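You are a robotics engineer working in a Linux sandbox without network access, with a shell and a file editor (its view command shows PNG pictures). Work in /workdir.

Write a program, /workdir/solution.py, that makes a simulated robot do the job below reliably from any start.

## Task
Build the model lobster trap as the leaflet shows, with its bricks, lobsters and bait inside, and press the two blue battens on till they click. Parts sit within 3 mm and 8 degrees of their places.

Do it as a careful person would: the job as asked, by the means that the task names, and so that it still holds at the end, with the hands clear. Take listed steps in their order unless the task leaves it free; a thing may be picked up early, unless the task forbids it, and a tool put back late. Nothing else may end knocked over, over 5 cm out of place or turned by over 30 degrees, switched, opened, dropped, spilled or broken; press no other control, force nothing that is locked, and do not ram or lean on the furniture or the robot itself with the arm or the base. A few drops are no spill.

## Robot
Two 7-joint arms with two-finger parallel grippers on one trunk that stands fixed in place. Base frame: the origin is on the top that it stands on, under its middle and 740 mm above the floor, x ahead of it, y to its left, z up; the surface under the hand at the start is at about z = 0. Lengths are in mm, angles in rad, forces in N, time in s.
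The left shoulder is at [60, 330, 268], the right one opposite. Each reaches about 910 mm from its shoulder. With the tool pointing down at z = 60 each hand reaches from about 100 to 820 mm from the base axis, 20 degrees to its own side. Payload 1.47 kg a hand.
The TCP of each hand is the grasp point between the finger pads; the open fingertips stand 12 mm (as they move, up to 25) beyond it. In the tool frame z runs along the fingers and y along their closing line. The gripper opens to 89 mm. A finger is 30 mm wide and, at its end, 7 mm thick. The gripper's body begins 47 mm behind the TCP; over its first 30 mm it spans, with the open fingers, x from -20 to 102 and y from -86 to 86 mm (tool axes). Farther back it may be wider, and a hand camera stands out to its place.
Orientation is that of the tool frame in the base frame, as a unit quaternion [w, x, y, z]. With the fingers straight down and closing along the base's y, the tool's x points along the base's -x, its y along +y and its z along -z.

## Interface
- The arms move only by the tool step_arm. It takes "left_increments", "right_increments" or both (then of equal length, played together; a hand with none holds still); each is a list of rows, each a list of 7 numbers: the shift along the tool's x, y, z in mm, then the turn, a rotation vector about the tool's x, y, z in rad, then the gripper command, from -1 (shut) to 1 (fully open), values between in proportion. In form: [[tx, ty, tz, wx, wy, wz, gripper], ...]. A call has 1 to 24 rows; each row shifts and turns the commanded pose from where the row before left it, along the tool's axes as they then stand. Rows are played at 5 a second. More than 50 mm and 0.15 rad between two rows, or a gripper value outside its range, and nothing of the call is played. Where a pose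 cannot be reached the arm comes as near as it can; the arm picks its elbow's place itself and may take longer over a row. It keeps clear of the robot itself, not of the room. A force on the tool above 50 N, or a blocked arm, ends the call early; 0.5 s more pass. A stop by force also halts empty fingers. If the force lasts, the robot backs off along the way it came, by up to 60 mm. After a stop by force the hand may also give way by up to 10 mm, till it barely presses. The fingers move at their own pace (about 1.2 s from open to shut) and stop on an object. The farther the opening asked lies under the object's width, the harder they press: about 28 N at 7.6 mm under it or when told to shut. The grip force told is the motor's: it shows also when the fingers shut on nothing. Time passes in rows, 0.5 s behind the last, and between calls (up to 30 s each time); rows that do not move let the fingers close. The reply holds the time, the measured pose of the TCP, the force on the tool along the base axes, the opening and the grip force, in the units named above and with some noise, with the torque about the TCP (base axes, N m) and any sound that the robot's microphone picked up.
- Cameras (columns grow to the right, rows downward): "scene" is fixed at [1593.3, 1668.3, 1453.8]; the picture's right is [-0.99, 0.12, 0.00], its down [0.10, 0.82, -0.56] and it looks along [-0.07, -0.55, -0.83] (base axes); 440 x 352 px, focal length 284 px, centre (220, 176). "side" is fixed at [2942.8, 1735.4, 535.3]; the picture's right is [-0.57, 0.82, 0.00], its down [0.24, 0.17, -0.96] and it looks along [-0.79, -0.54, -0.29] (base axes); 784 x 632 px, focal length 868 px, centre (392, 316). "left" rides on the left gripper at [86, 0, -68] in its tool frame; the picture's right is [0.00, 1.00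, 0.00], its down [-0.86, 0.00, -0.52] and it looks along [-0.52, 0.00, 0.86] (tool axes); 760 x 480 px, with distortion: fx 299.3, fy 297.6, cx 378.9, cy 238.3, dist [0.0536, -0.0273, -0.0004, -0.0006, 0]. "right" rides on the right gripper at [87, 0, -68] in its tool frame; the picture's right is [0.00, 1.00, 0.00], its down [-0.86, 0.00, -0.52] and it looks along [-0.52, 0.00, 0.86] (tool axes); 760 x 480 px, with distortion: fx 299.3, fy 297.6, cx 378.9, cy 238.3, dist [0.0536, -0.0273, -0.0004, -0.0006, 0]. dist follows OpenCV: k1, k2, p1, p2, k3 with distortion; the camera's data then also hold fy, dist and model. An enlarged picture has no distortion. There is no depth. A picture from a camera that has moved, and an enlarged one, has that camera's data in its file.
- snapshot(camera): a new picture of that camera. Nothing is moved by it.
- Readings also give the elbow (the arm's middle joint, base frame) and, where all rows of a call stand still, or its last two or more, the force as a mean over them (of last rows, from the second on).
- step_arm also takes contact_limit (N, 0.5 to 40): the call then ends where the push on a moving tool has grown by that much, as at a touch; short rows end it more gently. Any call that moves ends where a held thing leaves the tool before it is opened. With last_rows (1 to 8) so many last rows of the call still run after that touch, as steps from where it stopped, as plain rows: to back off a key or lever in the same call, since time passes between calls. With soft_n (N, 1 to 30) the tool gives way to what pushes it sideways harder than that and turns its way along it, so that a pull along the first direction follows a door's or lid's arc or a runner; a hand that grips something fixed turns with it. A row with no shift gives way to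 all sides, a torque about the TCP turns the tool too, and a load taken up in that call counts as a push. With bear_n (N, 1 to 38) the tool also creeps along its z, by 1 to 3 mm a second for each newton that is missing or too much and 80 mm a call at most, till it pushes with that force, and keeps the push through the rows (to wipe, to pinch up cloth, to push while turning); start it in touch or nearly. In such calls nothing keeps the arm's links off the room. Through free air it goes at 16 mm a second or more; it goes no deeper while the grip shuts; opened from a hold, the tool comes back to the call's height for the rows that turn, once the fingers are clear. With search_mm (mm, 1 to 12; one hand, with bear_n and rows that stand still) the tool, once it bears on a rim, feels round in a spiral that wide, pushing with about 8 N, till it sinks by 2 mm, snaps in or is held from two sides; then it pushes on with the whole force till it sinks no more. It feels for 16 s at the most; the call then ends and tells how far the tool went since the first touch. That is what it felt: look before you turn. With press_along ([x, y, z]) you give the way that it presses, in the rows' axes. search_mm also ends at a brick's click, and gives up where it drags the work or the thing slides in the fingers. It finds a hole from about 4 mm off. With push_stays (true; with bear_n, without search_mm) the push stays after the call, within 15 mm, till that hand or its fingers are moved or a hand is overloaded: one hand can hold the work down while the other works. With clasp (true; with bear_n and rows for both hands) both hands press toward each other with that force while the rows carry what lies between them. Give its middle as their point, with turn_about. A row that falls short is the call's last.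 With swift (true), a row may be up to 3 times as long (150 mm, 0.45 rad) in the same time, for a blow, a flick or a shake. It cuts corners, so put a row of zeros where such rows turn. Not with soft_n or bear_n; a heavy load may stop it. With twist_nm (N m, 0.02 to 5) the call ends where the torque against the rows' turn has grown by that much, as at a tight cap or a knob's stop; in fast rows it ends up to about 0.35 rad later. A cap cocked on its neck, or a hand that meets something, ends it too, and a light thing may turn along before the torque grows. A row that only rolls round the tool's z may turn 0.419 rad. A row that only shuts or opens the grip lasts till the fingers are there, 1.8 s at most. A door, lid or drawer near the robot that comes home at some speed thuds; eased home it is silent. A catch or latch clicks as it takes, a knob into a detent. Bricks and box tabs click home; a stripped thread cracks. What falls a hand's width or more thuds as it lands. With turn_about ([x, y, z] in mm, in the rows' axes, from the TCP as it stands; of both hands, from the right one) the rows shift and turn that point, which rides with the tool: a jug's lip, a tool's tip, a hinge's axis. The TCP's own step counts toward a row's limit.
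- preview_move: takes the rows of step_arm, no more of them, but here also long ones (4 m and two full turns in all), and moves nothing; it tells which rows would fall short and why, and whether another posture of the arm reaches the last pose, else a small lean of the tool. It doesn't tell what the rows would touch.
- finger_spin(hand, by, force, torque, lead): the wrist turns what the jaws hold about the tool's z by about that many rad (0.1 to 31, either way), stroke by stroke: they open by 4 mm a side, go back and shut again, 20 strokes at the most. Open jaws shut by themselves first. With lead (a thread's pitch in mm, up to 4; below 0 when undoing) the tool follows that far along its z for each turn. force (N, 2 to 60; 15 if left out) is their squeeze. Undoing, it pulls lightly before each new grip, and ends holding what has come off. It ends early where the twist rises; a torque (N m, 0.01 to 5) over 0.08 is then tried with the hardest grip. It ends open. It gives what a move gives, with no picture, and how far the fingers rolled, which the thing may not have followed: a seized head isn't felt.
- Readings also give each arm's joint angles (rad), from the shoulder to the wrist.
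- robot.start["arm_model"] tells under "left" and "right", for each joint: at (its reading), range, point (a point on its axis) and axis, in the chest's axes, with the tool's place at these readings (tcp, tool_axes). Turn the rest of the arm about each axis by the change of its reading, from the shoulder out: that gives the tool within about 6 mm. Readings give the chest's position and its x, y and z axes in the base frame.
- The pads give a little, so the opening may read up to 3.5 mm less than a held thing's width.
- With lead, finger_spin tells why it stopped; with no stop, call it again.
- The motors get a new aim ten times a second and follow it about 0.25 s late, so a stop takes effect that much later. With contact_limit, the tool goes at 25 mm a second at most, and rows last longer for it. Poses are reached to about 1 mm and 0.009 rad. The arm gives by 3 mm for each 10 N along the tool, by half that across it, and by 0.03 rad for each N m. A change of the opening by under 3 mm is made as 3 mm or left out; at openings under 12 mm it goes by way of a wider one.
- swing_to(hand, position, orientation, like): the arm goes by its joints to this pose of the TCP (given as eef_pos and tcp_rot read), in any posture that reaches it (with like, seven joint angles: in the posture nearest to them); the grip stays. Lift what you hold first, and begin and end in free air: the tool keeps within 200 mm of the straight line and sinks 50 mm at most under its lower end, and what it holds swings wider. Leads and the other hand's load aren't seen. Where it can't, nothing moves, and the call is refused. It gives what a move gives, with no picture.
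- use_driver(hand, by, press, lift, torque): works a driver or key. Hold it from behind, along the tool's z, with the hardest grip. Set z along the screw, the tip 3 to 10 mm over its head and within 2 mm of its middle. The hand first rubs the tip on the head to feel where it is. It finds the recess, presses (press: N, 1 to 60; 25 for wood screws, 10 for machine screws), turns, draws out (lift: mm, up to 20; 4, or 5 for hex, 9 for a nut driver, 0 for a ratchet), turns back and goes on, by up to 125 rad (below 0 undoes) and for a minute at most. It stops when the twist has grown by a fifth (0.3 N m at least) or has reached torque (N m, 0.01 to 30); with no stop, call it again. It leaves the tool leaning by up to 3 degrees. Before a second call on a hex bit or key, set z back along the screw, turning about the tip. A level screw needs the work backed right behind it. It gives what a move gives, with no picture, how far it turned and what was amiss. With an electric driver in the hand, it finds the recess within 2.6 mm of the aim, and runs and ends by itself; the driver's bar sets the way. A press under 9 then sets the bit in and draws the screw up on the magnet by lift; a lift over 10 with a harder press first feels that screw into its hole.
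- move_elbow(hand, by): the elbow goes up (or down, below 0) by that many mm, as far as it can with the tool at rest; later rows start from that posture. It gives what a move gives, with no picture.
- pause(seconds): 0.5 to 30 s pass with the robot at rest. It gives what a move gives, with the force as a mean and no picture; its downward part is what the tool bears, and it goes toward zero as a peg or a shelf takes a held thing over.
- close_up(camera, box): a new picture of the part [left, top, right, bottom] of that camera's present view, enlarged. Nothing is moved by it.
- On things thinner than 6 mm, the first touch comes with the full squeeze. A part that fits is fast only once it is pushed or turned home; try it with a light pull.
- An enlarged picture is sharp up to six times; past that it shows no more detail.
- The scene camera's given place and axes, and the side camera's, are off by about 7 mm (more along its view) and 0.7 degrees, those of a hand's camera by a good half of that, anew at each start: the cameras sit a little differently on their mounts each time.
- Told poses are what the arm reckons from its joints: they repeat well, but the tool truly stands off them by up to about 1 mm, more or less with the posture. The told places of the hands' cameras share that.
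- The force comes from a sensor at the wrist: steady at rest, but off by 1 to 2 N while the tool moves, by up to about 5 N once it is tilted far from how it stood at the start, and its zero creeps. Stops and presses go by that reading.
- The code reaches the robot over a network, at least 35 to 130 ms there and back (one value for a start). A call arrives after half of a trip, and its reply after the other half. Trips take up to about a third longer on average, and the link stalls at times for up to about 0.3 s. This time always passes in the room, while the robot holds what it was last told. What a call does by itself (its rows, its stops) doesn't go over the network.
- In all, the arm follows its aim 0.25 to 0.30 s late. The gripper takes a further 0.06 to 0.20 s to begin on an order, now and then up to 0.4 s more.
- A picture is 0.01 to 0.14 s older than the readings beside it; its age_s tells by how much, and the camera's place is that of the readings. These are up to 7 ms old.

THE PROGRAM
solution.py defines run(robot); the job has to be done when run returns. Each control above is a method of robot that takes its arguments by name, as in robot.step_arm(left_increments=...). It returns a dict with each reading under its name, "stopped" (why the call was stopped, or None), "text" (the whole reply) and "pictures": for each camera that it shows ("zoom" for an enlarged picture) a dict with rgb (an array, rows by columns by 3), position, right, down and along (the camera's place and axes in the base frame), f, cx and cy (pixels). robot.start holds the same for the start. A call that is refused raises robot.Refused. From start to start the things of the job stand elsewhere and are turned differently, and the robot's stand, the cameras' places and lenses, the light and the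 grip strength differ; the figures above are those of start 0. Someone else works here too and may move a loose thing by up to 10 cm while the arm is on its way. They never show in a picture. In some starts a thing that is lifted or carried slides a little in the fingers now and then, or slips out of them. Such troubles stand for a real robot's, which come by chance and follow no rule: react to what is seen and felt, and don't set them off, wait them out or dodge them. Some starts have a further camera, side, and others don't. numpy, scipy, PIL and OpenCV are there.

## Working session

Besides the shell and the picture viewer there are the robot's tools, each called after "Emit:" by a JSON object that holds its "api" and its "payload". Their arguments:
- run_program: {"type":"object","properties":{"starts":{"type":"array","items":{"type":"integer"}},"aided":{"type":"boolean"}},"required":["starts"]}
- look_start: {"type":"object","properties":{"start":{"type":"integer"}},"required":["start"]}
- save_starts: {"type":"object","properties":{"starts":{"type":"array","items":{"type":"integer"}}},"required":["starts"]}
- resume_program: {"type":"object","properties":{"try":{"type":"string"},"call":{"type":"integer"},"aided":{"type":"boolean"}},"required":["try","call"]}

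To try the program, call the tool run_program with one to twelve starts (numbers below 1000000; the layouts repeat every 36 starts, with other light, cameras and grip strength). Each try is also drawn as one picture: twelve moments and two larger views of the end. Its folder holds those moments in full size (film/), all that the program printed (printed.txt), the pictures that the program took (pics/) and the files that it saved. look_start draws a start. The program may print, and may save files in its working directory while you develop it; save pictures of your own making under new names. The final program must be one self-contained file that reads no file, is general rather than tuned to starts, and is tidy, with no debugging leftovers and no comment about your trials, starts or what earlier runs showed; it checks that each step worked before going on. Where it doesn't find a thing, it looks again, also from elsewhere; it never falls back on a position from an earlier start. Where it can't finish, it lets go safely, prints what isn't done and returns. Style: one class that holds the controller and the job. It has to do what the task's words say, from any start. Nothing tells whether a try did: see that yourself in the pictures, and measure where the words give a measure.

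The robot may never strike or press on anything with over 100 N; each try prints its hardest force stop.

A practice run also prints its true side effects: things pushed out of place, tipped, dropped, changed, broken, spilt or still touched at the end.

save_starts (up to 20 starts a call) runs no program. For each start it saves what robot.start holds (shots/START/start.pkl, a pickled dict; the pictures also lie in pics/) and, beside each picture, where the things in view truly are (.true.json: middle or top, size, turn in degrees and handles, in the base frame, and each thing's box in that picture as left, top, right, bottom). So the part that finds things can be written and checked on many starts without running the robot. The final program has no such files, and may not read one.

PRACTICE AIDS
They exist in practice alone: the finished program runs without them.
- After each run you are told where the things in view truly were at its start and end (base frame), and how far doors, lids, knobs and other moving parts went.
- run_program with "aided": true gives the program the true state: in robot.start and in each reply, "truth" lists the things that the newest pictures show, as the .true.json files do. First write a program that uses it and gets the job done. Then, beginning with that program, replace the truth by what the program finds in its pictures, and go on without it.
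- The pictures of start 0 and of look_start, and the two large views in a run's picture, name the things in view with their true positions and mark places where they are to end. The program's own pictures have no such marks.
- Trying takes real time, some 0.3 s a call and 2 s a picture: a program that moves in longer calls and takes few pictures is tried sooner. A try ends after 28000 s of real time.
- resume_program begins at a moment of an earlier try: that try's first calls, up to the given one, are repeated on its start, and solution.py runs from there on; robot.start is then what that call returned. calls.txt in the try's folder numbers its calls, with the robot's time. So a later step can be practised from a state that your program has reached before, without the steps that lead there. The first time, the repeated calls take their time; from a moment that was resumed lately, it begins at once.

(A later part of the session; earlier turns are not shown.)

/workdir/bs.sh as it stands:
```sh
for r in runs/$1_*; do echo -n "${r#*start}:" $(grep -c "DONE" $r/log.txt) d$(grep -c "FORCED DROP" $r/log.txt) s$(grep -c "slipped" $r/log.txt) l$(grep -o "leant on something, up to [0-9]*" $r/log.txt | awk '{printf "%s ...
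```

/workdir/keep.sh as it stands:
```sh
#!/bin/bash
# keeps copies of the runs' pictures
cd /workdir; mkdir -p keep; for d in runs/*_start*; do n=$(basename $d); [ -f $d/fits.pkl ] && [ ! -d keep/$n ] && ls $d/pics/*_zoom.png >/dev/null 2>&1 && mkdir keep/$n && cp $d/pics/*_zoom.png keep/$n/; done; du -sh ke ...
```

Emit:
{"api": "run_program", "payload": {"starts": [339,346,347,348,349,350,351,352,353,354,355,356], "aided": true}}

```text
start 339: the program ran to its end; ended at 1187 s after 590 calls; force stops 0; side effects: none; picture: runs/046_start339/film.png
truly, at the start (base frame, mm): trap floor middle [525.0, 55.0, 23.0], turned 89.0 degrees; side panel middle [432.0, -228.0, 52.0], turned 90.0 degrees; side panel middle [382.0, -228.0, 52.0], turned 90.0 degrees; top lath middle [628.0, -229.0, 30.0], turned 90.0 degrees; top lath middle [582.0, -229.0, 30.0], turned 90.0 degrees; top lath middle [536.0, -229.0, 30.0], turned 90.0 degrees; top lath middle [490.0, -229.0, 30.0], turned 90.0 degrees; end frame middle [435.0, 265.0, 61.0], turned 90.0 degrees; end frame middle [435.0, 355.0, 61.0], turned 90.0 degrees; net frame middle [435.0, 310.0, 53.0], turned 90.0 degrees; ballast brick middle [543.0, 200.0, 12.0], turned -174.0 degrees; toy lobster middle [635.0, 290.0, 21.0], turned 90.0 degrees; ballast brick middle [560.0, 355.0, 27.0], turned 90.0 degrees; toy lobster middle [635.0, 400.0, 21.0], turned 90.0 degrees; bait bead middle [565.0, 425.0, 32.0], turned 90.0 degrees; model buoy middle [636.0, 472.0, 33.0], turned 43.0 degrees
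truly, at the end (base frame, mm): trap floor middle [526.0, 55.0, 23.0], turned 89.0 degrees; side panel middle [447.0, 57.0, 55.0], turned 89.0 degrees; side panel middle [606.0, 53.0, 55.0], turned -92.0 degrees; top lath middle [472.0, 56.0, 107.0], turned 89.0 degrees; top lath middle [508.0, 56.0, 107.0], turned 88.0 degrees; top lath middle [545.0, 54.0, 107.0], turned 88.0 degrees; top lath middle [580.0, 53.0, 107.0], turned -92.0 degrees; end frame middle [523.0, -60.0, 64.0], turned -91.0 degrees; end frame middle [529.0, 170.0, 64.0], turned 88.0 degrees; net frame middle [526.0, 55.0, 56.0], turned 89.0 degrees; ballast brick middle [472.0, -2.0, 15.0], turned 89.0 degrees; toy lobster middle [564.0, 110.0, 19.0], turned 88.0 degrees; ballast brick middle [578.0, -5.0, 15.0], turned 89.0 degrees; toy lobster middle [491.0, 112.0, 19.0], turned 88.0 degrees; bait bead middle [525.0, -3.0, 20.0], turned 111.0 degrees; model buoy middle [526.0, 55.0, 138.0], turned 98.0 degrees

start 346: the program ran to its end; ended at 860 s after 463 calls; force stops 0; side effects: none; picture: runs/046_start346/film.png
truly, at the start (base frame, mm): trap floor middle [519.0, 51.0, 23.0], turned 90.0 degrees; side panel middle [431.0, -256.0, 52.0], turned 93.0 degrees; side panel middle [381.0, -259.0, 52.0], turned 93.0 degrees; top lath middle [627.0, -246.0, 30.0], turned 93.0 degrees; top lath middle [581.0, -248.0, 30.0], turned 93.0 degrees; top lath middle [535.0, -251.0, 30.0], turned 93.0 degrees; top lath middle [489.0, -253.0, 30.0], turned 93.0 degrees; end frame middle [425.0, 266.0, 61.0], turned 94.0 degrees; end frame middle [418.0, 356.0, 61.0], turned 94.0 degrees; net frame middle [422.0, 311.0, 53.0], turned 94.0 degrees; ballast brick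 middle [692.0, 298.0, 14.0], turned 102.0 degrees; toy lobster middle [623.0, 306.0, 21.0], turned 94.0 degrees; ballast brick middle [543.0, 365.0, 27.0], turned 94.0 degrees; toy lobster middle [614.0, 416.0, 21.0], turned 94.0 degrees; bait bead middle [543.0, 435.0, 32.0], turned 94.0 degrees; model buoy middle [539.0, 485.0, 53.0], turned 94.0 degrees
truly, at the end (base frame, mm): trap floor middle [519.0, 51.0, 23.0], turned 90.0 degrees; side panel middle [599.0, 52.0, 55.0], turned -90.0 degrees; side panel middle [440.0, 51.0, 55.0], turned -90.0 degrees; top lath middle [574.0, 51.0, 107.0], turned 90.0 degrees; top lath middle [538.0, 51.0, 107.0], turned 90.0 degrees; top lath middle [502.0, 51.0, 107.0], turned 90.0 degrees; top lath middle [466.0, 50.0, 107.0], turned 90.0 degrees; end frame middle [519.0, 165.0, 64.0], turned 90.0 degrees; end frame middle [520.0, -64.0, 64.0], turned -90.0 degrees; net frame middle [520.0, 51.0, 56.0], turned 90.0 degrees; ballast brick middle [466.0, -7.0, 15.0], turned 90.0 degrees; toy lobster middle [555.0, 107.0, 19.0], turned 90.0 degrees; ballast brick middle [573.0, -7.0, 15.0], turned 90.0 degrees; toy lobster middle [483.0, 107.0, 19.0], turned 91.0 degrees; bait bead middle [520.0, -7.0, 20.0], turned 53.0 degrees; model buoy middle [520.0, 50.0, 138.0], turned -174.0 degrees

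start 347: the program ran to its end; ended at 976 s after 481 calls; force stops 0; side effects: none; picture: runs/046_start347/film.png
truly, at the start (base frame, mm): trap floor middle [461.0, 7.0, 23.0], turned -129.0 degrees; side panel middle [614.0, -276.0, 52.0], turned 142.0 degrees; side panel middle [583.0, -315.0, 52.0], turned 142.0 degrees; top lath middle [733.0, -120.0, 30.0], turned 142.0 degrees; top lath middle [705.0, -157.0, 30.0], turned 142.0 degrees; top lath middle [677.0, -193.0, 30.0], turned 142.0 degrees; top lath middle [649.0, -230.0, 30.0], turned 142.0 degrees; end frame middle [262.0, 71.0, 61.0], turned 135.0 degrees; end frame middle [198.0, 134.0, 61.0], turned 135.0 degrees; net frame middle [230.0, 102.0, 53.0], turned 135.0 degrees; ballast brick middle [359.0, 127.0, 27.0], turned 125.0 degrees; toy lobster middle [385.0, 230.0, 21.0], turned 135.0 degrees; ballast brick middle [286.0, 223.0, 27.0], turned 135.0 degrees; toy lobster middle [307.0, 308.0, 21.0], turned 135.0 degrees; bait bead middle [240.0, 276.0, 32.0], turned 135.0 degrees; model buoy middle [205.0, 311.0, 53.0], turned 135.0 degrees
truly, at the end (base frame, mm): trap floor middle [461.0, 8.0, 23.0], turned -129.0 degrees; side panel middle [523.0, -43.0, 55.0], turned 51.0 degrees; side panel middle [400.0, 59.0, 55.0], turned 50.0 degrees; top lath middle [503.0, -27.0, 107.0], turned 51.0 degrees; top lath middle [475.0, -4.0, 107.0], turned -129.0 degrees; top lath middle [447.0, 19.0, 107.0], turned -130.0 degrees; top lath middle [419.0, 41.0, 107.0], turned 51.0 degrees; end frame middle [535.0, 96.0, 64.0], turned 51.0 degrees; end frame middle [388.0, -81.0, 64.0], turned 51.0 degrees; net frame middle [462.0, 8.0, 56.0], turned 51.0 degrees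; ballast brick middle [457.0, 86.0, 15.0], turned 50.0 degrees; toy lobster middle [397.0, -14.0, 19.0], turned -130.0 degrees; ballast brick middle [538.0, 18.0, 15.0], turned 51.0 degrees; toy lobster middle [454.0, -59.0, 19.0], turned -129.0 degrees; model buoy middle [462.0, 8.0, 138.0], turned -178.0 degrees; blue batten middle [535.0, 96.0, 117.0], turned 50.0 degrees

start 348: the program ran to its end; ended at 926 s after 488 calls; force stops 0; side effects: none; picture: runs/046_start348/film.png
truly, at the start (base frame, mm): trap floor middle [499.0, -47.0, 23.0], turned 92.0 degrees; side panel middle [435.0, -337.0, 52.0], turned 84.0 degrees; side panel middle [385.0, -332.0, 52.0], turned 84.0 degrees; top lath middle [630.0, -357.0, 30.0], turned 84.0 degrees; top lath middle [584.0, -353.0, 30.0], turned 84.0 degrees; top lath middle [538.0, -348.0, 30.0], turned 84.0 degrees; top lath middle [493.0, -343.0, 30.0], turned 84.0 degrees; end frame middle [433.0, 164.0, 61.0], turned 93.0 degrees; end frame middle [427.0, 254.0, 61.0], turned 93.0 degrees; net frame middle [430.0, 209.0, 53.0], turned 93.0 degrees; ballast brick middle [566.0, 170.0, 27.0], turned 115.0 degrees; toy lobster middle [631.0, 201.0, 21.0], turned 93.0 degrees; ballast brick middle [552.0, 261.0, 27.0], turned 93.0 degrees; toy lobster middle [625.0, 311.0, 21.0], turned 93.0 degrees; bait bead middle [553.0, 331.0, 32.0], turned 93.0 degrees; model buoy middle [550.0, 381.0, 53.0], turned 93.0 degrees
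truly, at the end (base frame, mm): trap floor middle [499.0, -47.0, 23.0], turned 92.0 degrees; side panel middle [580.0, -45.0, 55.0], turned 92.0 degrees; side panel middle [420.0, -50.0, 55.0], turned 92.0 degrees; top lath middle [446.0, -49.0, 107.0], turned 92.0 degrees; top lath middle [482.0, -48.0, 107.0], turned 92.0 degrees; top lath middle [518.0, -47.0, 107.0], turned 92.0 degrees; top lath middle [554.0, -46.0, 107.0], turned 92.0 degrees; end frame middle [503.0, -163.0, 64.0], turned 92.0 degrees; end frame middle [497.0, 67.0, 64.0], turned 92.0 degrees; net frame middle [500.0, -48.0, 56.0], turned -88.0 degrees; ballast brick middle [554.0, -104.0, 15.0], turned 92.0 degrees; toy lobster middle [534.0, 9.0, 19.0], turned 92.0 degrees; ballast brick middle [448.0, -106.0, 15.0], turned 91.0 degrees; toy lobster middle [462.0, 8.0, 19.0], turned 91.0 degrees; bait bead middle [501.0, -105.0, 20.0], turned -65.0 degrees; model buoy middle [500.0, -48.0, 138.0], turned 171.0 degrees

start 349: the program ran to its end; ended at 911 s after 482 calls; force stops 0; side effects: none; picture: runs/046_start349/film.png
truly, at the start (base frame, mm): trap floor middle [524.0, 16.0, 23.0], turned 85.0 degrees; side panel middle [430.0, -275.0, 52.0], turned 88.0 degrees; side panel middle [380.0, -274.0, 52.0], turned 88.0 degrees; top lath middle [626.0, -281.0, 30.0], turned 88.0 degrees; top lath middle [580.0, -280.0, 30.0], turned 88.0 degrees; top lath middle [534.0, -278.0, 30.0], turned 88.0 degrees; top lath middle [488.0, -277.0, 30.0], turned 88.0 degrees; end frame middle [435.0, 215.0, 61.0], turned 90.0 degrees; end frame middle [435.0, 305.0, 61.0], turned 90.0 degrees; net frame middle [435.0, 260.0, 53.0], turned 90.0 degrees; ballast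 brick middle [712.0, 311.0, 12.0], turned -77.0 degrees; toy lobster middle [635.0, 240.0, 21.0], turned 90.0 degrees; ballast brick middle [547.0, 290.0, 27.0], turned 75.0 degrees; toy lobster middle [635.0, 350.0, 21.0], turned 90.0 degrees; bait bead middle [583.0, 228.0, 32.0], turned 92.0 degrees; model buoy middle [558.0, 508.0, 15.0], turned 3.0 degrees
truly, at the end (base frame, mm): trap floor middle [524.0, 16.0, 23.0], turned 84.0 degrees; side panel middle [604.0, 8.0, 55.0], turned 84.0 degrees; side panel middle [445.0, 24.0, 55.0], turned 84.0 degrees; top lath middle [506.0, 18.0, 107.0], turned -96.0 degrees; top lath middle [471.0, 22.0, 107.0], turned -96.0 degrees; top lath middle [578.0, 10.0, 107.0], turned 84.0 degrees; top lath middle [543.0, 14.0, 107.0], turned -96.0 degrees; end frame middle [536.0, 131.0, 64.0], turned 84.0 degrees; end frame middle [513.0, -99.0, 64.0], turned -96.0 degrees; net frame middle [524.0, 16.0, 56.0], turned 84.0 degrees; ballast brick middle [466.0, -36.0, 15.0], turned -96.0 degrees; toy lobster middle [566.0, 69.0, 19.0], turned 84.0 degrees; ballast brick middle [572.0, -47.0, 15.0], turned 85.0 degrees; toy lobster middle [494.0, 75.0, 19.0], turned 84.0 degrees; bait bead middle [519.0, -42.0, 20.0], turned -74.0 degrees; model buoy middle [524.0, 16.0, 138.0], turned 99.0 degrees

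start 350: the program ran to its end; ended at 830 s after 453 calls; force stops 0; side effects: none; picture: runs/046_start350/film.png
truly, at the start (base frame, mm): trap floor middle [483.0, 52.0, 23.0], turned 89.0 degrees; side panel middle [435.0, -229.0, 52.0], turned 89.0 degrees; side panel middle [385.0, -229.0, 52.0], turned 89.0 degrees; top lath middle [631.0, -233.0, 30.0], turned 89.0 degrees; top lath middle [585.0, -232.0, 30.0], turned 89.0 degrees; top lath middle [539.0, -231.0, 30.0], turned 89.0 degrees; top lath middle [493.0, -230.0, 30.0], turned 89.0 degrees; end frame middle [431.0, 260.0, 61.0], turned 87.0 degrees; end frame middle [435.0, 350.0, 61.0], turned 87.0 degrees; net frame middle [433.0, 305.0, 53.0], turned 87.0 degrees; ballast brick middle [684.0, 467.0, 27.0], turned 11.0 degrees; toy lobster middle [632.0, 276.0, 21.0], turned 87.0 degrees; ballast brick middle [560.0, 344.0, 27.0], turned 87.0 degrees; toy lobster middle [637.0, 386.0, 21.0], turned 87.0 degrees; bait bead middle [577.0, 266.0, 32.0], turned -156.0 degrees; model buoy middle [571.0, 464.0, 53.0], turned 87.0 degrees
truly, at the end (base frame, mm): trap floor middle [483.0, 52.0, 23.0], turned 89.0 degrees; side panel middle [564.0, 51.0, 55.0], turned 89.0 degrees; side panel middle [404.0, 54.0, 55.0], turned 89.0 degrees; top lath middle [430.0, 54.0, 107.0], turned 89.0 degrees; top lath middle [466.0, 53.0, 107.0], turned 89.0 degrees; top lath middle [502.0, 52.0, 107.0], turned 89.0 degrees; top lath middle [538.0, 52.0, 107.0], turned 89.0 degrees; end frame middle [485.0, 168.0, 64.0], turned 89.0 degrees; end frame middle [482.0, -63.0, 64.0], turned -91.0 degrees; net frame middle [484.0, 52.0, 56.0], turned 89.0 degrees; ballast brick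 middle [535.0, -6.0, 15.0], turned -91.0 degrees; toy lobster middle [449.0, 109.0, 19.0], turned 89.0 degrees; ballast brick middle [429.0, -4.0, 15.0], turned 89.0 degrees; toy lobster middle [521.0, 108.0, 19.0], turned 89.0 degrees; bait bead middle [483.0, -5.0, 20.0], turned -148.0 degrees; model buoy middle [484.0, 52.0, 138.0], turned 169.0 degrees

start 351: the program ran to its end; ended at 1085 s after 556 calls; force stops 0; side effects: none; picture: runs/046_start351/film.png
truly, at the start (base frame, mm): trap floor middle [456.0, -44.0, 23.0], turned 4.0 degrees; side panel middle [438.0, -330.0, 52.0], turned 92.0 degrees; side panel middle [388.0, -331.0, 52.0], turned 92.0 degrees; top lath middle [634.0, -324.0, 30.0], turned 92.0 degrees; top lath middle [588.0, -325.0, 30.0], turned 92.0 degrees; top lath middle [542.0, -327.0, 30.0], turned 92.0 degrees; top lath middle [496.0, -328.0, 30.0], turned 92.0 degrees; end frame middle [419.0, 162.0, 61.0], turned 89.0 degrees; end frame middle [420.0, 252.0, 61.0], turned 89.0 degrees; net frame middle [419.0, 207.0, 53.0], turned 89.0 degrees; ballast brick middle [544.0, 166.0, 27.0], turned 89.0 degrees; toy lobster middle [619.0, 185.0, 21.0], turned 89.0 degrees; ballast brick middle [545.0, 251.0, 27.0], turned 89.0 degrees; toy lobster middle [621.0, 295.0, 21.0], turned 89.0 degrees; bait bead middle [564.0, 307.0, 32.0], turned -2.0 degrees; model buoy middle [552.0, 371.0, 53.0], turned 89.0 degrees
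truly, at the end (base frame, mm): trap floor middle [456.0, -44.0, 23.0], turned 4.0 degrees; side panel middle [462.0, -124.0, 55.0], turned 4.0 degrees; side panel middle [451.0, 36.0, 55.0], turned -176.0 degrees; top lath middle [453.0, 10.0, 107.0], turned -176.0 degrees; top lath middle [455.0, -26.0, 107.0], turned 4.0 degrees; top lath middle [458.0, -62.0, 107.0], turned -176.0 degrees; top lath middle [460.0, -98.0, 107.0], turned -176.0 degrees; end frame middle [571.0, -37.0, 64.0], turned -176.0 degrees; end frame middle [342.0, -52.0, 64.0], turned 4.0 degrees; net frame middle [456.0, -44.0, 56.0], turned -176.0 degrees; ballast brick middle [396.0, 4.0, 15.0], turned 4.0 degrees; toy lobster middle [515.0, -77.0, 19.0], turned 4.0 degrees; ballast brick middle [402.0, -101.0, 15.0], turned 4.0 degrees; toy lobster middle [510.0, -5.0, 19.0], turned 4.0 degrees; bait bead middle [398.0, -49.0, 20.0], turned 100.0 degrees; model buoy middle [455.0, -44.0, 138.0], turned 53.0 degrees

start 352: the program ran to its end; ended at 925 s after 471 calls; force stops 0; side effects: none; picture: runs/046_start352/film.png
truly, at the start (base frame, mm): trap floor middle [485.0, -28.0, 23.0], turned 93.0 degrees; side panel middle [435.0, -354.0, 52.0], turned 98.0 degrees; side panel middle [386.0, -360.0, 52.0], turned 98.0 degrees; top lath middle [630.0, -328.0, 30.0], turned 98.0 degrees; top lath middle [584.0, -334.0, 30.0], turned 98.0 degrees; top lath middle [539.0, -340.0, 30.0], turned 98.0 degrees; top lath middle [493.0, -346.0, 30.0], turned 98.0 degrees; end frame middle [423.0, 170.0, 61.0], turned 88.0 degrees; end frame middle [425.0, 260.0, 61.0], turned 88.0 degrees; net frame middle [424.0, 215.0, 53.0], turned 88.0 degrees; ballast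 brick middle [708.0, 350.0, 12.0], turned -96.0 degrees; toy lobster middle [623.0, 189.0, 21.0], turned 88.0 degrees; ballast brick middle [560.0, 240.0, 27.0], turned -134.0 degrees; toy lobster middle [627.0, 299.0, 21.0], turned 88.0 degrees; bait bead middle [539.0, 314.0, 32.0], turned -88.0 degrees; model buoy middle [559.0, 376.0, 53.0], turned 88.0 degrees
truly, at the end (base frame, mm): trap floor middle [485.0, -29.0, 23.0], turned 93.0 degrees; side panel middle [565.0, -25.0, 55.0], turned 93.0 degrees; side panel middle [406.0, -32.0, 55.0], turned 93.0 degrees; top lath middle [432.0, -31.0, 107.0], turned 93.0 degrees; top lath middle [468.0, -29.0, 107.0], turned 93.0 degrees; top lath middle [539.0, -27.0, 107.0], turned 93.0 degrees; top lath middle [503.0, -28.0, 107.0], turned 93.0 degrees; end frame middle [491.0, -144.0, 64.0], turned -87.0 degrees; end frame middle [480.0, 86.0, 64.0], turned 92.0 degrees; net frame middle [485.0, -29.0, 56.0], turned -87.0 degrees; ballast brick middle [435.0, -88.0, 15.0], turned -87.0 degrees; toy lobster middle [447.0, 26.0, 19.0], turned 93.0 degrees; ballast brick middle [541.0, -83.0, 15.0], turned -87.0 degrees; toy lobster middle [518.0, 29.0, 19.0], turned 93.0 degrees; bait bead middle [488.0, -86.0, 20.0], turned 115.0 degrees; model buoy middle [486.0, -29.0, 138.0], turned -148.0 degrees

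start 353: the program ran to its end; ended at 1084 s after 551 calls; force stops 0; side effects: none; picture: runs/046_start353/film.png
truly, at the start (base frame, mm): trap floor middle [580.0, -59.0, 23.0], turned 1.0 degrees; side panel middle [435.0, -339.0, 52.0], turned 84.0 degrees; side panel middle [386.0, -333.0, 52.0], turned 84.0 degrees; top lath middle [630.0, -360.0, 30.0], turned 84.0 degrees; top lath middle [584.0, -355.0, 30.0], turned 84.0 degrees; top lath middle [539.0, -350.0, 30.0], turned 84.0 degrees; top lath middle [493.0, -345.0, 30.0], turned 84.0 degrees; end frame middle [435.0, 165.0, 61.0], turned 90.0 degrees; end frame middle [435.0, 255.0, 61.0], turned 90.0 degrees; net frame middle [435.0, 210.0, 53.0], turned 90.0 degrees; ballast brick middle [560.0, 170.0, 27.0], turned 90.0 degrees; toy lobster middle [635.0, 190.0, 21.0], turned 90.0 degrees; ballast brick middle [560.0, 255.0, 27.0], turned 90.0 degrees; toy lobster middle [635.0, 300.0, 21.0], turned 90.0 degrees; bait bead middle [541.0, 318.0, 32.0], turned 46.0 degrees; model buoy middle [618.0, 459.0, 15.0], turned 177.0 degrees
truly, at the end (base frame, mm): trap floor middle [581.0, -59.0, 23.0], turned 1.0 degrees; side panel middle [582.0, -138.0, 55.0], turned 1.0 degrees; side panel middle [580.0, 22.0, 55.0], turned 1.0 degrees; top lath middle [581.0, -4.0, 107.0], turned -179.0 degrees; top lath middle [582.0, -76.0, 107.0], turned -179.0 degrees; top lath middle [582.0, -112.0, 107.0], turned -179.0 degrees; top lath middle [581.0, -40.0, 107.0], turned -179.0 degrees; end frame middle [466.0, -61.0, 64.0], turned -179.0 degrees; end frame middle [696.0, -56.0, 64.0], turned -179.0 degrees; net frame middle [580.0, -58.0, 56.0], turned -179.0 degrees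; ballast brick middle [523.0, -7.0, 15.0], turned 1.0 degrees; toy lobster middle [637.0, -22.0, 19.0], turned 1.0 degrees; ballast brick middle [525.0, -113.0, 15.0], turned 1.0 degrees; toy lobster middle [637.0, -94.0, 19.0], turned 1.0 degrees; bait bead middle [523.0, -59.0, 20.0], turned -22.0 degrees; model buoy middle [580.0, -58.0, 138.0], turned -44.0 degrees

start 354: the program ran to its end; ended at 1062 s after 547 calls; force stops 0; side effects: none; picture: runs/046_start354/film.png
truly, at the start (base frame, mm): trap floor middle [474.0, -41.0, 23.0], turned 87.0 degrees; side panel middle [428.0, -340.0, 52.0], turned 85.0 degrees; side panel middle [379.0, -335.0, 52.0], turned 85.0 degrees; top lath middle [624.0, -357.0, 30.0], turned 85.0 degrees; top lath middle [578.0, -353.0, 30.0], turned 85.0 degrees; top lath middle [532.0, -349.0, 30.0], turned 85.0 degrees; top lath middle [486.0, -345.0, 30.0], turned 85.0 degrees; end frame middle [431.0, 161.0, 61.0], turned 92.0 degrees; end frame middle [428.0, 251.0, 61.0], turned 92.0 degrees; net frame middle [429.0, 206.0, 53.0], turned 92.0 degrees; ballast brick middle [555.0, 170.0, 27.0], turned 92.0 degrees; toy lobster middle [630.0, 192.0, 21.0], turned 92.0 degrees; ballast brick middle [540.0, 227.0, 27.0], turned 171.0 degrees; toy lobster middle [627.0, 302.0, 21.0], turned 92.0 degrees; bait bead middle [573.0, 354.0, 32.0], turned -122.0 degrees; model buoy middle [626.0, 386.0, 33.0], turned -130.0 degrees
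truly, at the end (base frame, mm): trap floor middle [474.0, -41.0, 23.0], turned 87.0 degrees; side panel middle [554.0, -45.0, 55.0], turned 87.0 degrees; side panel middle [394.0, -36.0, 55.0], turned -93.0 degrees; top lath middle [420.0, -39.0, 107.0], turned 87.0 degrees; top lath middle [456.0, -40.0, 107.0], turned 87.0 degrees; top lath middle [493.0, -43.0, 107.0], turned 87.0 degrees; top lath middle [529.0, -45.0, 107.0], turned 87.0 degrees; end frame middle [481.0, 74.0, 64.0], turned 87.0 degrees; end frame middle [468.0, -156.0, 64.0], turned -93.0 degrees; net frame middle [475.0, -41.0, 56.0], turned -93.0 degrees; ballast brick middle [418.0, -96.0, 15.0], turned 87.0 degrees; toy lobster middle [442.0, 17.0, 19.0], turned 87.0 degrees; ballast brick middle [525.0, -101.0, 15.0], turned 87.0 degrees; toy lobster middle [514.0, 13.0, 19.0], turned 87.0 degrees; bait bead middle [472.0, -98.0, 20.0], turned 89.0 degrees; model buoy middle [475.0, -41.0, 138.0], turned 96.0 degrees

start 355: the program ran to its end; ended at 925 s after 476 calls; force stops 0; side effects: none; picture: runs/046_start355/film.png
truly, at the start (base frame, mm): trap floor middle [503.0, 72.0, 23.0], turned 175.0 degrees; side panel middle [434.0, -206.0, 52.0], turned 82.0 degrees; side panel middle [384.0, -199.0, 52.0], turned 82.0 degrees; top lath middle [628.0, -235.0, 30.0], turned 82.0 degrees; top lath middle [582.0, -228.0, 30.0], turned 82.0 degrees; top lath middle [537.0, -222.0, 30.0], turned 82.0 degrees; top lath middle [491.0, -215.0, 30.0], turned 82.0 degrees; end frame middle [435.0, 265.0, 61.0], turned 90.0 degrees; end frame middle [435.0, 355.0, 61.0], turned 90.0 degrees; net frame middle [435.0, 310.0, 53.0], turned 90.0 degrees; ballast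 brick middle [719.0, 425.0, 12.0], turned 95.0 degrees; toy lobster middle [635.0, 290.0, 21.0], turned 90.0 degrees; ballast brick middle [560.0, 355.0, 27.0], turned 90.0 degrees; toy lobster middle [635.0, 400.0, 21.0], turned 90.0 degrees; bait bead middle [565.0, 425.0, 32.0], turned 90.0 degrees; model buoy middle [565.0, 475.0, 53.0], turned 90.0 degrees
truly, at the end (base frame, mm): trap floor middle [505.0, 72.0, 23.0], turned 176.0 degrees; side panel middle [499.0, -8.0, 55.0], turned 175.0 degrees; side panel middle [511.0, 151.0, 55.0], turned -4.0 degrees; top lath middle [508.0, 126.0, 107.0], turned 176.0 degrees; top lath middle [503.0, 54.0, 107.0], turned 176.0 degrees; top lath middle [506.0, 90.0, 107.0], turned 176.0 degrees; top lath middle [500.0, 18.0, 107.0], turned 176.0 degrees; end frame middle [620.0, 63.0, 64.0], turned -4.0 degrees; end frame middle [390.0, 80.0, 64.0], turned -4.0 degrees; net frame middle [505.0, 71.0, 56.0], turned -5.0 degrees; ballast brick middle [559.0, 14.0, 15.0], turned 175.0 degrees; toy lobster middle [445.0, 40.0, 19.0], turned 176.0 degrees; ballast brick middle [566.0, 120.0, 15.0], turned 175.0 degrees; toy lobster middle [452.0, 111.0, 19.0], turned 175.0 degrees; bait bead middle [562.0, 67.0, 20.0], turned -146.0 degrees; model buoy middle [505.0, 71.0, 138.0], turned -45.0 degrees

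start 356: the program ran to its end; ended at 849 s after 456 calls; force stops 0; side effects: none; picture: runs/046_start356/film.png
truly, at the start (base frame, mm): trap floor middle [539.0, 61.0, 23.0], turned 84.0 degrees; side panel middle [429.0, -255.0, 52.0], turned 90.0 degrees; side panel middle [379.0, -255.0, 52.0], turned 90.0 degrees; top lath middle [625.0, -255.0, 30.0], turned 90.0 degrees; top lath middle [579.0, -255.0, 30.0], turned 90.0 degrees; top lath middle [533.0, -255.0, 30.0], turned 90.0 degrees; top lath middle [487.0, -255.0, 30.0], turned 90.0 degrees; end frame middle [420.0, 267.0, 61.0], turned 90.0 degrees; end frame middle [420.0, 357.0, 61.0], turned 90.0 degrees; net frame middle [420.0, 312.0, 53.0], turned 90.0 degrees; ballast brick middle [686.0, 246.0, 20.0], turned 169.0 degrees; toy lobster middle [620.0, 292.0, 21.0], turned 90.0 degrees; ballast brick middle [564.0, 320.0, 27.0], turned -98.0 degrees; toy lobster middle [620.0, 402.0, 21.0], turned 90.0 degrees; bait bead middle [540.0, 427.0, 32.0], turned -73.0 degrees; model buoy middle [550.0, 477.0, 53.0], turned 90.0 degrees
truly, at the end (base frame, mm): trap floor middle [540.0, 61.0, 23.0], turned 84.0 degrees; side panel middle [461.0, 70.0, 55.0], turned 84.0 degrees; side panel middle [619.0, 52.0, 55.0], turned -96.0 degrees; top lath middle [486.0, 67.0, 107.0], turned 84.0 degrees; top lath middle [523.0, 62.0, 107.0], turned 84.0 degrees; top lath middle [593.0, 54.0, 107.0], turned 84.0 degrees; top lath middle [558.0, 59.0, 107.0], turned 84.0 degrees; end frame middle [552.0, 175.0, 64.0], turned 84.0 degrees; end frame middle [527.0, -53.0, 64.0], turned 84.0 degrees; net frame middle [540.0, 61.0, 56.0], turned 84.0 degrees; ballast brick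 middle [480.0, 10.0, 15.0], turned 84.0 degrees; toy lobster middle [582.0, 113.0, 19.0], turned 84.0 degrees; ballast brick middle [586.0, -3.0, 15.0], turned -96.0 degrees; toy lobster middle [510.0, 120.0, 19.0], turned 84.0 degrees; bait bead middle [534.0, 4.0, 20.0], turned 106.0 degrees; model buoy middle [540.0, 61.0, 138.0], turned -160.0 degrees
```

```bash
cd /workdir && ./keep.sh; bash bs.sh 046; grep SETBACK runs/04[56]_*/log.txt | grep -v 045_start339 | sed 's/runs.//; s/.log.txt//; s/  */ /g' | cut -c1-160
```

```text
11G	keep
339: 17 d0 s2 l | 346: 17 d0 s0 l | 347: 17 d0 s0 l | 348: 17 d0 s1 l | 349: 17 d0 s0 l | 350: 17 d0 s0 l | 351: 17 d0 s4 l | 352: 17 d0 s0 l | 353: 17 d0 s3 l | 354: 17 d0 s3 l | 355: 17 d0 s0 l | 356: 17 d0 s0 l | 
045_start334:62 189 63 487 SETBACK the bead slipped out of the fingers
045_start337:81 223 68 556 SETBACK the lobster slipped out of the fingers
045_start337:267 578 102 1092 SETBACK the end frame slipped out of the fingers
045_start337:283 612 105 1142 SETBACK the end frame slipped out of the fingers
045_start338:139 321 79 747 SETBACK the brick isn't where it was
045_start340:141 324 73 732 SETBACK the brick isn't where it was
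045_start341:230 567 87 1059 SETBACK the brick isn't where it was
045_start344:104 263 66 607 SETBACK the lobster slipped out of the fingers
045_start344:291 629 100 1145 SETBACK the net frame slipped out of the fingers
045_start345:351 765 104 1434 SETBACK the lath slipped out of the fingers
045_start345:441 962 118 1699 SETBACK the buoy isn't where it was
046_start339:204 468 92 884 SETBACK the side panel slipped out of the fingers
046_start339:420 860 123 1435 SETBACK the lath slipped out of the fingers
046_start347:64 186 68 508 SETBACK swing_to was refused: it found no way there; nothing moved
046_start348:296 607 95 1100 SETBACK the lath slipped out of the fingers
046_start351:139 320 76 651 SETBACK the brick isn't where it was
046_start351:208 459 89 826 SETBACK the side panel slipped out of the fingers
046_start351:228 497 93 866 SETBACK the side panel slipped out of the fingers
046_start351:387 787 122 1279 SETBACK the lath slipped out of the fingers
046_start351:506 991 139 1585 SETBACK the batten slipped out of the fingers
046_start353:216 460 89 879 SETBACK the end frame slipped out of the fingers
046_start353:305 630 102 1114 SETBACK the lath slipped out of the fingers
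046_start353:398 799 116 1343 SETBACK the lath slipped out of the fingers
046_start353:463 926 131 1518 SETBACK the batten isn't where it was
046_start354:145 330 75 669 SETBACK the hand was stopped while it rose
046_start354:146 331 75 670 SETBACK the brick slipped out of the fingers
046_start354:306 627 100 1069 SETBACK the lath slipped out of the fingers
046_start354:496 970 125 1584 SETBACK the batten slipped out of the fingers
```

```bash
cd /workdir && sed -n 600,905p src/f_job.py
```

```text
    def free_spots(self, thing, axes, room, hands):
        """For each hand, the two best poses in its reach in which a part that is turned so would lie on the bare table.
        Each comes with the room round it."""
        form, spots = thing.sort.shape, []
        points, half = (thinned(form.edges[:, :3], 120) - form.middle) @ axes.T, int(form.radius / CELL) + 1
        footprint = np.zeros((2 * half + 1,) * 2, np.uint8)
        footprint[tuple(np.rint(points[:, :2] / CELL).astype(int).T + half)] = 1
        room = cv2.erode(room, footprint, borderValue=0).ravel()[self.bare_table.T.ravel()]
        places = REACH.min(0) + CELL * np.argwhere(self.bare_table.T)
        height = -((form.corners - form.middle) @ axes[2]).min()
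        for hand in hands:
            merits = np.minimum(room, 70) - 500 * (room < 10)
            merits -= 0.2 * np.abs(np.linalg.norm(places - self.arm[hand].points[0, :2], axis=1) - 430)
            for _ in range(2):
                best = np.argmax(merits)
                spots.append((placed(thing.sort, axes, np.r_[places[best], height]), room[best]))
                merits[np.linalg.norm(places - places[best], axis=1) < 100] = -np.inf
        return spots

    def layings(self, thing, take, turns, drop):
        """Batches of transfers that let a part go just above the bare table in some turns, the best spots first."""
        room, hands = self.table_room(thing), sorted(HANDS, key=lambda each: -HANDS[each] * middle_of(thing)[1])
        for spots in zip(*(self.free_spots(thing, axes, room, hands) for axes in turns)):
            stances = [self.stance(thing, shifted(where, Z * drop), take.groups)
                       for where, around in spots if around >= 10]
            yield [plan for each in stances for plan in islice(transfers(thing.sort, take, each, HANDS), 1)]

    def handover(self, thing, take, give):
        """Transfers that bring a part to its goal by way of the other hand, if need be there and back; or None."""
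        for passes in (1, 2) if thing.sort.shape.radius > 60 else ():
            chains = []
            for (hand, side), yaw in product(HANDS.items(), (0, -0.5, 0.5)):
                axes = turn(Z * yaw) @ turn(X * side * np.pi / 4)
                turns = [axes @ turn(Y * np.pi), axes][-passes:]
                stances = [take, *(self.stance(thing, placed(thing.sort, each, MEETING)) for each in turns), give]
                chains += relays(thing.sort, stances, hand if passes == 1 else other(hand))
            if chains:
                return min(chains, key=cost_of)
        return None

    def detour(self, thing, take, give):
        """A transfer that lays a part on a free spot, turned so that it can be brought to its goal from there, and
        the cost of the whole way; or None. Failing that, one that lets it tip over there, or only moves it."""
        sort, spins = thing.sort, [turn(Z * k * np.pi / 4) for k in range(8)]
        turns = [spin @ rest[:3, :3] for spin in spins for rest in sort.rests]
        for drop in (0, 8):
            for firsts in self.layings(thing, take, turns, drop):
                options = [(first, first.cost + 1.5 * second.cost) for first in firsts for second in islice(
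                    transfers(sort, self.stance(thing, shifted(first.goal, -Z * drop), give.groups), give, HANDS), 1)]
                if options:
                    return min(options, key=lambda option: option[1])
        hinges = (X, -X) if sort.shape.radius > 60 else (X, -X, Y, -Y)
        tilted = [[turn(hinge * tilt) @ sort.rests[0][:3, :3] for hinge in hinges] for tilt in (0.6, 1.25)]
        for leans, drop in product(tilted + [[thing.pose[:3, :3]]], (0, 9)):
            for firsts in self.layings(thing, take, [spin @ lean for spin in spins for lean in leans], drop):
                if firsts:
                    return min(firsts, key=lambda first: first.cost), 100
        return None

    def choose(self, sort, goal):
        """The next part of a sort, its transfers, and whether they end at the goal; or None. Stray parts go first."""
        for stray in (True, False):
            things, options = [thing for thing in self.loose(sort.name) if thing.stray == stray], []
            gives = [self.stance(thing, goal, firm_holds(sort)) for thing in things]
            for thing, give in zip(things, gives):
                direct = transfers(sort, self.stance(thing, thing.pose, give.groups), give, HANDS)
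                options += [(plan.cost, thing, [plan], True) for plan in islice(direct, 1)]
            for thing, give in zip(things, gives):
                if all(option[0] > AWKWARD for option in options) and give.groups \
                        and (take := self.stance(thing, thing.pose)).groups:
                    if plans := self.handover(thing, take, give):
                        options.append((cost_of(plans) + REGRIP, thing, plans, True))
                    elif laying := self.detour(thing, take, give):
                        options.append((laying[1] + REGRIP, thing, laying[:1], False))
            if options:
                return min(options, key=lambda option: option[0])[1:]
        return None

    def best_push(self, candidates, ground):
        """The hand that can best make one of these pushes, and that push; or None."""
        tools, options = np.array([push.tool for push in candidates]), []
        for hand in HANDS if candidates else ():
            for push, reach in zip(candidates, reach_costs(self.arm[hand], tools, self.tall(), ground)):
                if (cost := reach + 2 * aversion(self.shunned, push.tool[:3, :3], push.tool[:3, 3])) < AWKWARD:
                    options.append((cost + push.cost, hand, push))
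        return min(options, key=lambda option: option[0])[1:] if options else None

    def shoving(self, thing):
        """A hand and a push that bring a part to where it can be gripped; or None."""
        middle, bodies, points = middle_of(thing), self.bodies(thing), apply(thing.pose, thing.sort.skin)
        grounds, under = grounds_at(bodies, middle, 220), relief(bodies, middle, 330, 2, -2)
        x, y = np.linalg.svd((points - middle)[:, :2], full_matrices=False)[2][0]
        for length in range(40, 230, 30):
            shifts, candidates = circle(length, 144) @ turn(Z * np.arctan2(y, x)).T, []
            passable = [self.inset(middle + shift) > 55 and slides(under, points, shift) for shift in shifts]
            for shift in thinned(shifts[passable], 20):
                if self.grippable(thing, shifted(thing.pose, shift * (1 - 15 / length))):
                    candidates += pushes(points, shift, grounds)
            if push := self.best_push(candidates, grounds[2]):
                return push
        return None

    def widening(self, thing):
        """A hand and a push that take the trap a little away from a part that lies beside it; or None."""
        middle, trap = middle_of(self.floor), [self.floor] + self.fitted()
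        if self.in_trap(middle_of(thing)) or not self.grippable(thing, thing.pose, None, trap):
            return None
        points = apply(self.floor.pose, thinned(self.assembly.edges[:, :3], 3000))
        grounds = grounds_at(self.bodies(*trap), middle, 220)
        under = relief(self.bodies(thing, *trap), middle, 330, 2, 2)
        part, candidates = apply(invert(self.floor.pose) @ thing.pose, thing.sort.skin), []

        def room(step):
            beyond = np.abs(part - step) - np.abs(self.assembly.corners).max(0)
            return np.linalg.norm(np.maximum(beyond[:, :2], 0), axis=1).mean()

        for step in np.vstack([circle(length, 4) for length in (15, 22, 30, 40)]):
            shift, gain = self.floor.pose[:3, :3] @ step, room(step) - room(0)
            allowed = np.linalg.norm(self.pushed + shift) < MOST_PUSH and self.inset(middle + shift) > 100
            if gain > 4 and allowed and slides(under, points, shift):
                for push in pushes(points, shift, grounds):
                    push.cost -= gain / 2
                    candidates.append(push)
        return self.best_push(candidates, grounds[2])

    def lying_over(self, thing, where, gone=()):
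        """The parts that would be in the way of a thing that is lowered to a pose or lifted from it."""
        height = apply(where, thing.sort.shape.middle)[2]
        return [each for each in self.all_but(thing, *gone) if each.sort.seats and covers(each, thing.sort, where)
                and (each.seat is None or corners_of(each)[:, 2].min() > height)]

    def free(self, thing, where, among, gone):
        """Whether a thing in a pose could be gripped and lifted if some parts were gone."""
        return not self.lying_over(thing, where, gone) and self.grippable(thing, where, among, gone)

    def hindrances(self, thing, where, among=None):
        """The parts to take off, in their order, before a thing in a pose is free; None if that won't do."""
        point, gone = apply(where, thing.sort.shape.middle), []

        def distance(part):
            return np.linalg.norm((apply(part.pose, part.sort.skin) - point)[:, :2], axis=1).min()

        while not self.free(thing, where, among, gone):
            near = [each for each in self.all_but(thing, *gone) if each.sort.seats and distance(each) < 90]
            near.sort(key=distance)
            parts = self.lying_over(thing, where, gone)
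            parts = parts or [each for each in near if self.free(thing, where, among, gone + [each])]
            parts += [each for each in near if corners_of(each)[:, 2].max() > point[2] + 30]
            parts += [top for each in parts for top in self.lying_over(each, each.pose, gone)]
            movable = (each for each in parts if not clicked_home(each) and self.free(each, each.pose, None, gone))
            part = next(movable, None)
            if not part:
                return None
            gone.append(part)
        return gone

    # ------------------------------------------------------------ taking a part

    def seize(self, thing, plan, check):
        """Goes down onto the planned hold, with a last check of the part's place on the way, and shuts the fingers."""
        hand, above = plan.hand, standoff_of(thing, plan)

        def approach(distance, step=5.0):
            return self.feel_to(hand, backed(thing.pose @ plan.flip @ plan.hold, distance), step)

        if not approach(above):
            raise Setback(f"something is in the way to the {thing.sort.name}")
        check()
        if not (approach(above - 6) and approach(0, 3.5)):
            raise Setback(f"the fingers don't get round the {thing.sort.name}")
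        self.set_fingers(hand, 0)
        gap = self.readings[hand + "_finger_gap"]
        if not max(plan.width - 5, 2) < gap < plan.width + 2.5:
            self.set_fingers(hand, plan.opening)
            raise Setback(f"the fingers didn't get hold of the {thing.sort.name}")
        thing.stray = True
        self.load = Record(hand=hand, thing=thing, pose=invert(plan.hold), gap=gap, width=plan.width,
                           origin=self.tool(hand) @ invert(plan.hold), seat=None, goal=None, tries=0)

    def way_out(self, thing, plan):
        """The least level shift after which a part can be lifted without catching on the fitted ones."""
        middle, shifts = middle_of(thing), np.vstack([circle(radius, 12) for radius in (0, 4, 8, 13, 20, 30)])
        ground = relief([(each.sort.shape, each.pose) for each in self.fitted()], middle, 170, 1.5, 3)
        caught = (headroom(ground, apply(thing.pose, thing.sort.skin)[:, None, None] + shifts[:, None]) < -19).mean(0)
        grounds = grounds_at(self.bodies(thing), middle)
        free, _ = hand_room(grounds, plan.width, plan.tool[:3, :3], plan.tool[:3, 3] + shifts)
        return shifts[np.argmin(caught + np.linalg.norm(shifts, axis=1) / np.where(free, 3000, 1))]

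    def pick(self, thing, plan, watched):
        """Takes a part up. If its goal is to be watched, the other hand goes there first."""
        hand, planned, self.focus = plan.hand, thing.pose, middle_of(thing)
        close = self.touches_trap(thing)
        aside, self.jostled = self.way_out(thing, plan) * close, self.jostled or close

        def check(shift=1.5):
            if not self.refit(thing, [self.look(hand, corners_of(thing, 25))], shift) or \
                    pose_gap(thing.sort, thing.pose, planned) > 8:
                raise Setback(f"the {thing.sort.name} isn't where it was")

        with self.trying(plan.tool):
            self.opening[hand] = plan.opening
            self.hover(hand, plan.tool, standoff_of(thing, plan))
            if watched:
                with suppress(NoWay):
                    self.watch(other(hand), thing.sort, plan.goal, plan.hold)
            check(3)
            self.seize(thing, plan, check)
        if aside.any():
            self.feel_to(hand, shifted(self.tool(hand), aside + Z * 3), 2.5, 4)
        self.rise(hand)

    def hand_over(self, first, second):
        """Passes the carried part to the other hand."""
        load, thing, form = self.load, self.load.thing, self.load.thing.sort.shape

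        def check():
            sigma = doubt(thing.pose, 1.5, 1.5, 0.01, 0.01, form.middle)
            fit = fit_pose(form, thing.pose, [self.look(second.hand, corners_of(thing, 25))], [], sigma)
            thing.pose = fit.pose if grade(fit) > SEEN else thing.pose

        with self.trying(second.tool):
            self.travel(first.hand, first.goal @ invert(load.pose))
            self.opening[second.hand] = second.opening
            self.travel(second.hand, backed(second.tool, 120), low=second.tool)
            thing.pose = self.tool(first.hand) @ load.pose
            if not self.fit_load([self.look(each, corners_of(thing, 25)) for each in HANDS]):
                raise Setback(f"the {thing.sort.name} isn't to be seen in the hand")
            thing.pose = self.tool(first.hand) @ load.pose
            second.flip = invert(first.goal) @ second.tool @ invert(second.hold)
            self.seize(thing, second, check)
        self.load.origin = self.free_spots(thing, second.goal[:3, :3], self.table_room(thing), [second.hand])[0][0]
        self.set_fingers(first.hand, slack_opening(first.width))
        self.feel_to(first.hand, self.aim[first.hand] @ pose(-Z * 100))

    def lay_down(self, thing, plan):
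        """Takes a part up, lays it on the table as planned, and looks how it has come to lie."""
        self.pick(thing, plan, False)
        self.set_down(plan.goal)
        self.review(self.focus, thing.sort.shape.radius + 90)

    def clear_away(self, thing):
        """Lays a part that is in the way, or hard to get at, on the table."""
        aloft = self.stance(thing, shifted(self.floor.pose @ thing.sort.seats[0], Z * CRUISE), firm_holds(thing.sort))
        laying = self.detour(thing, self.stance(thing, thing.pose), aloft)
        if not laying:
            raise Setback(f"one {thing.sort.name} is in the way and can't be taken off")
        self.set_seat(thing, None)
        self.lay_down(thing, laying[0])

    def shove(self, hand, push, force):
        """Pushes a body along with the shut fingertips, and gives the shift that it has probably made."""
        self.jostled, way = True, unit(push.shift)
        with self.trying(push.tool):
            self.park(other(hand))
            self.set_fingers(hand, 0)
            self.hover(hand, push.tool)
            if not (self.feel_to(hand, shifted(push.tool, Z * 20)) and self.feel_to(hand, push.tool, 2.5, 5)):
                raise Setback("the fingertips don't get down behind a part")
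        if not self.feel_to(hand, shifted(push.tool, stroke_of(push)), force=force):
            self.shunned.append(push.tool)
        gone = (self.tool(hand) - push.tool)[:3, 3] @ way
        self.feel_to(hand, shifted(self.tool(hand), -way * min(gone, push.lead + 3)))
        self.rise(hand)
        return way * max(gone - push.lead, 0)

    def make_room(self, thing, goal):
        """Takes away what crowds a part's goal; or gets the part, which the fingers can't get at, into the open."""
        parts = self.hindrances(thing, goal, firm_holds(thing.sort))
        if parts == []:
            if push := self.shoving(thing):
                return self.review(self.focus + self.shove(*push, 5) / 2)
            if push := self.widening(thing):
                shift = self.shove(*push, 14)
                self.pushed += shift
                self.move_floor(shifted(self.floor.pose, shift))
                return self.review((self.focus + middle_of(self.floor)) / 2)
            parts = self.hindrances(thing, thing.pose)
            parts = parts and parts + [thing]
        if not parts:
            raise Setback(f"the fingers can't get at the {thing.sort.name} or its seat")
        for each in parts:
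            self.clear_away(each)

    def fetch(self, sort, seat):
        """Gets a part of a sort into a hand, held so that it can go into the seat; or makes a move toward that."""
        goal = self.floor.pose @ seat
        thing, plans, final = self.choose(sort, goal) or (self.loose(sort.name)[0], None, False)
        self.focus = middle_of(thing)
        if not plans or self.lying_over(thing, goal):
            self.make_room(thing, goal)
        elif final:
            self.pick(thing, plans[0], len(plans) == 1)
            for first, second in pairwise(plans):
                self.hand_over(first, second)
            self.load.seat, self.load.goal = seat, invert(self.floor.pose) @ plans[-1].goal
        else:
            self.lay_down(thing, plans[0])

    # ------------------------------------------------------------ setting a part down

    def faces(self, hand, point):
        """Whether a hand's camera has a point well in view."""
        x, y, z = apply(invert(self.aim[hand] @ CAMERA), point)
        return abs(x) < 0.4 * z and -0.3 * z < y < 0.22 * z and z < 600 and self.gap(hand) > 80
```

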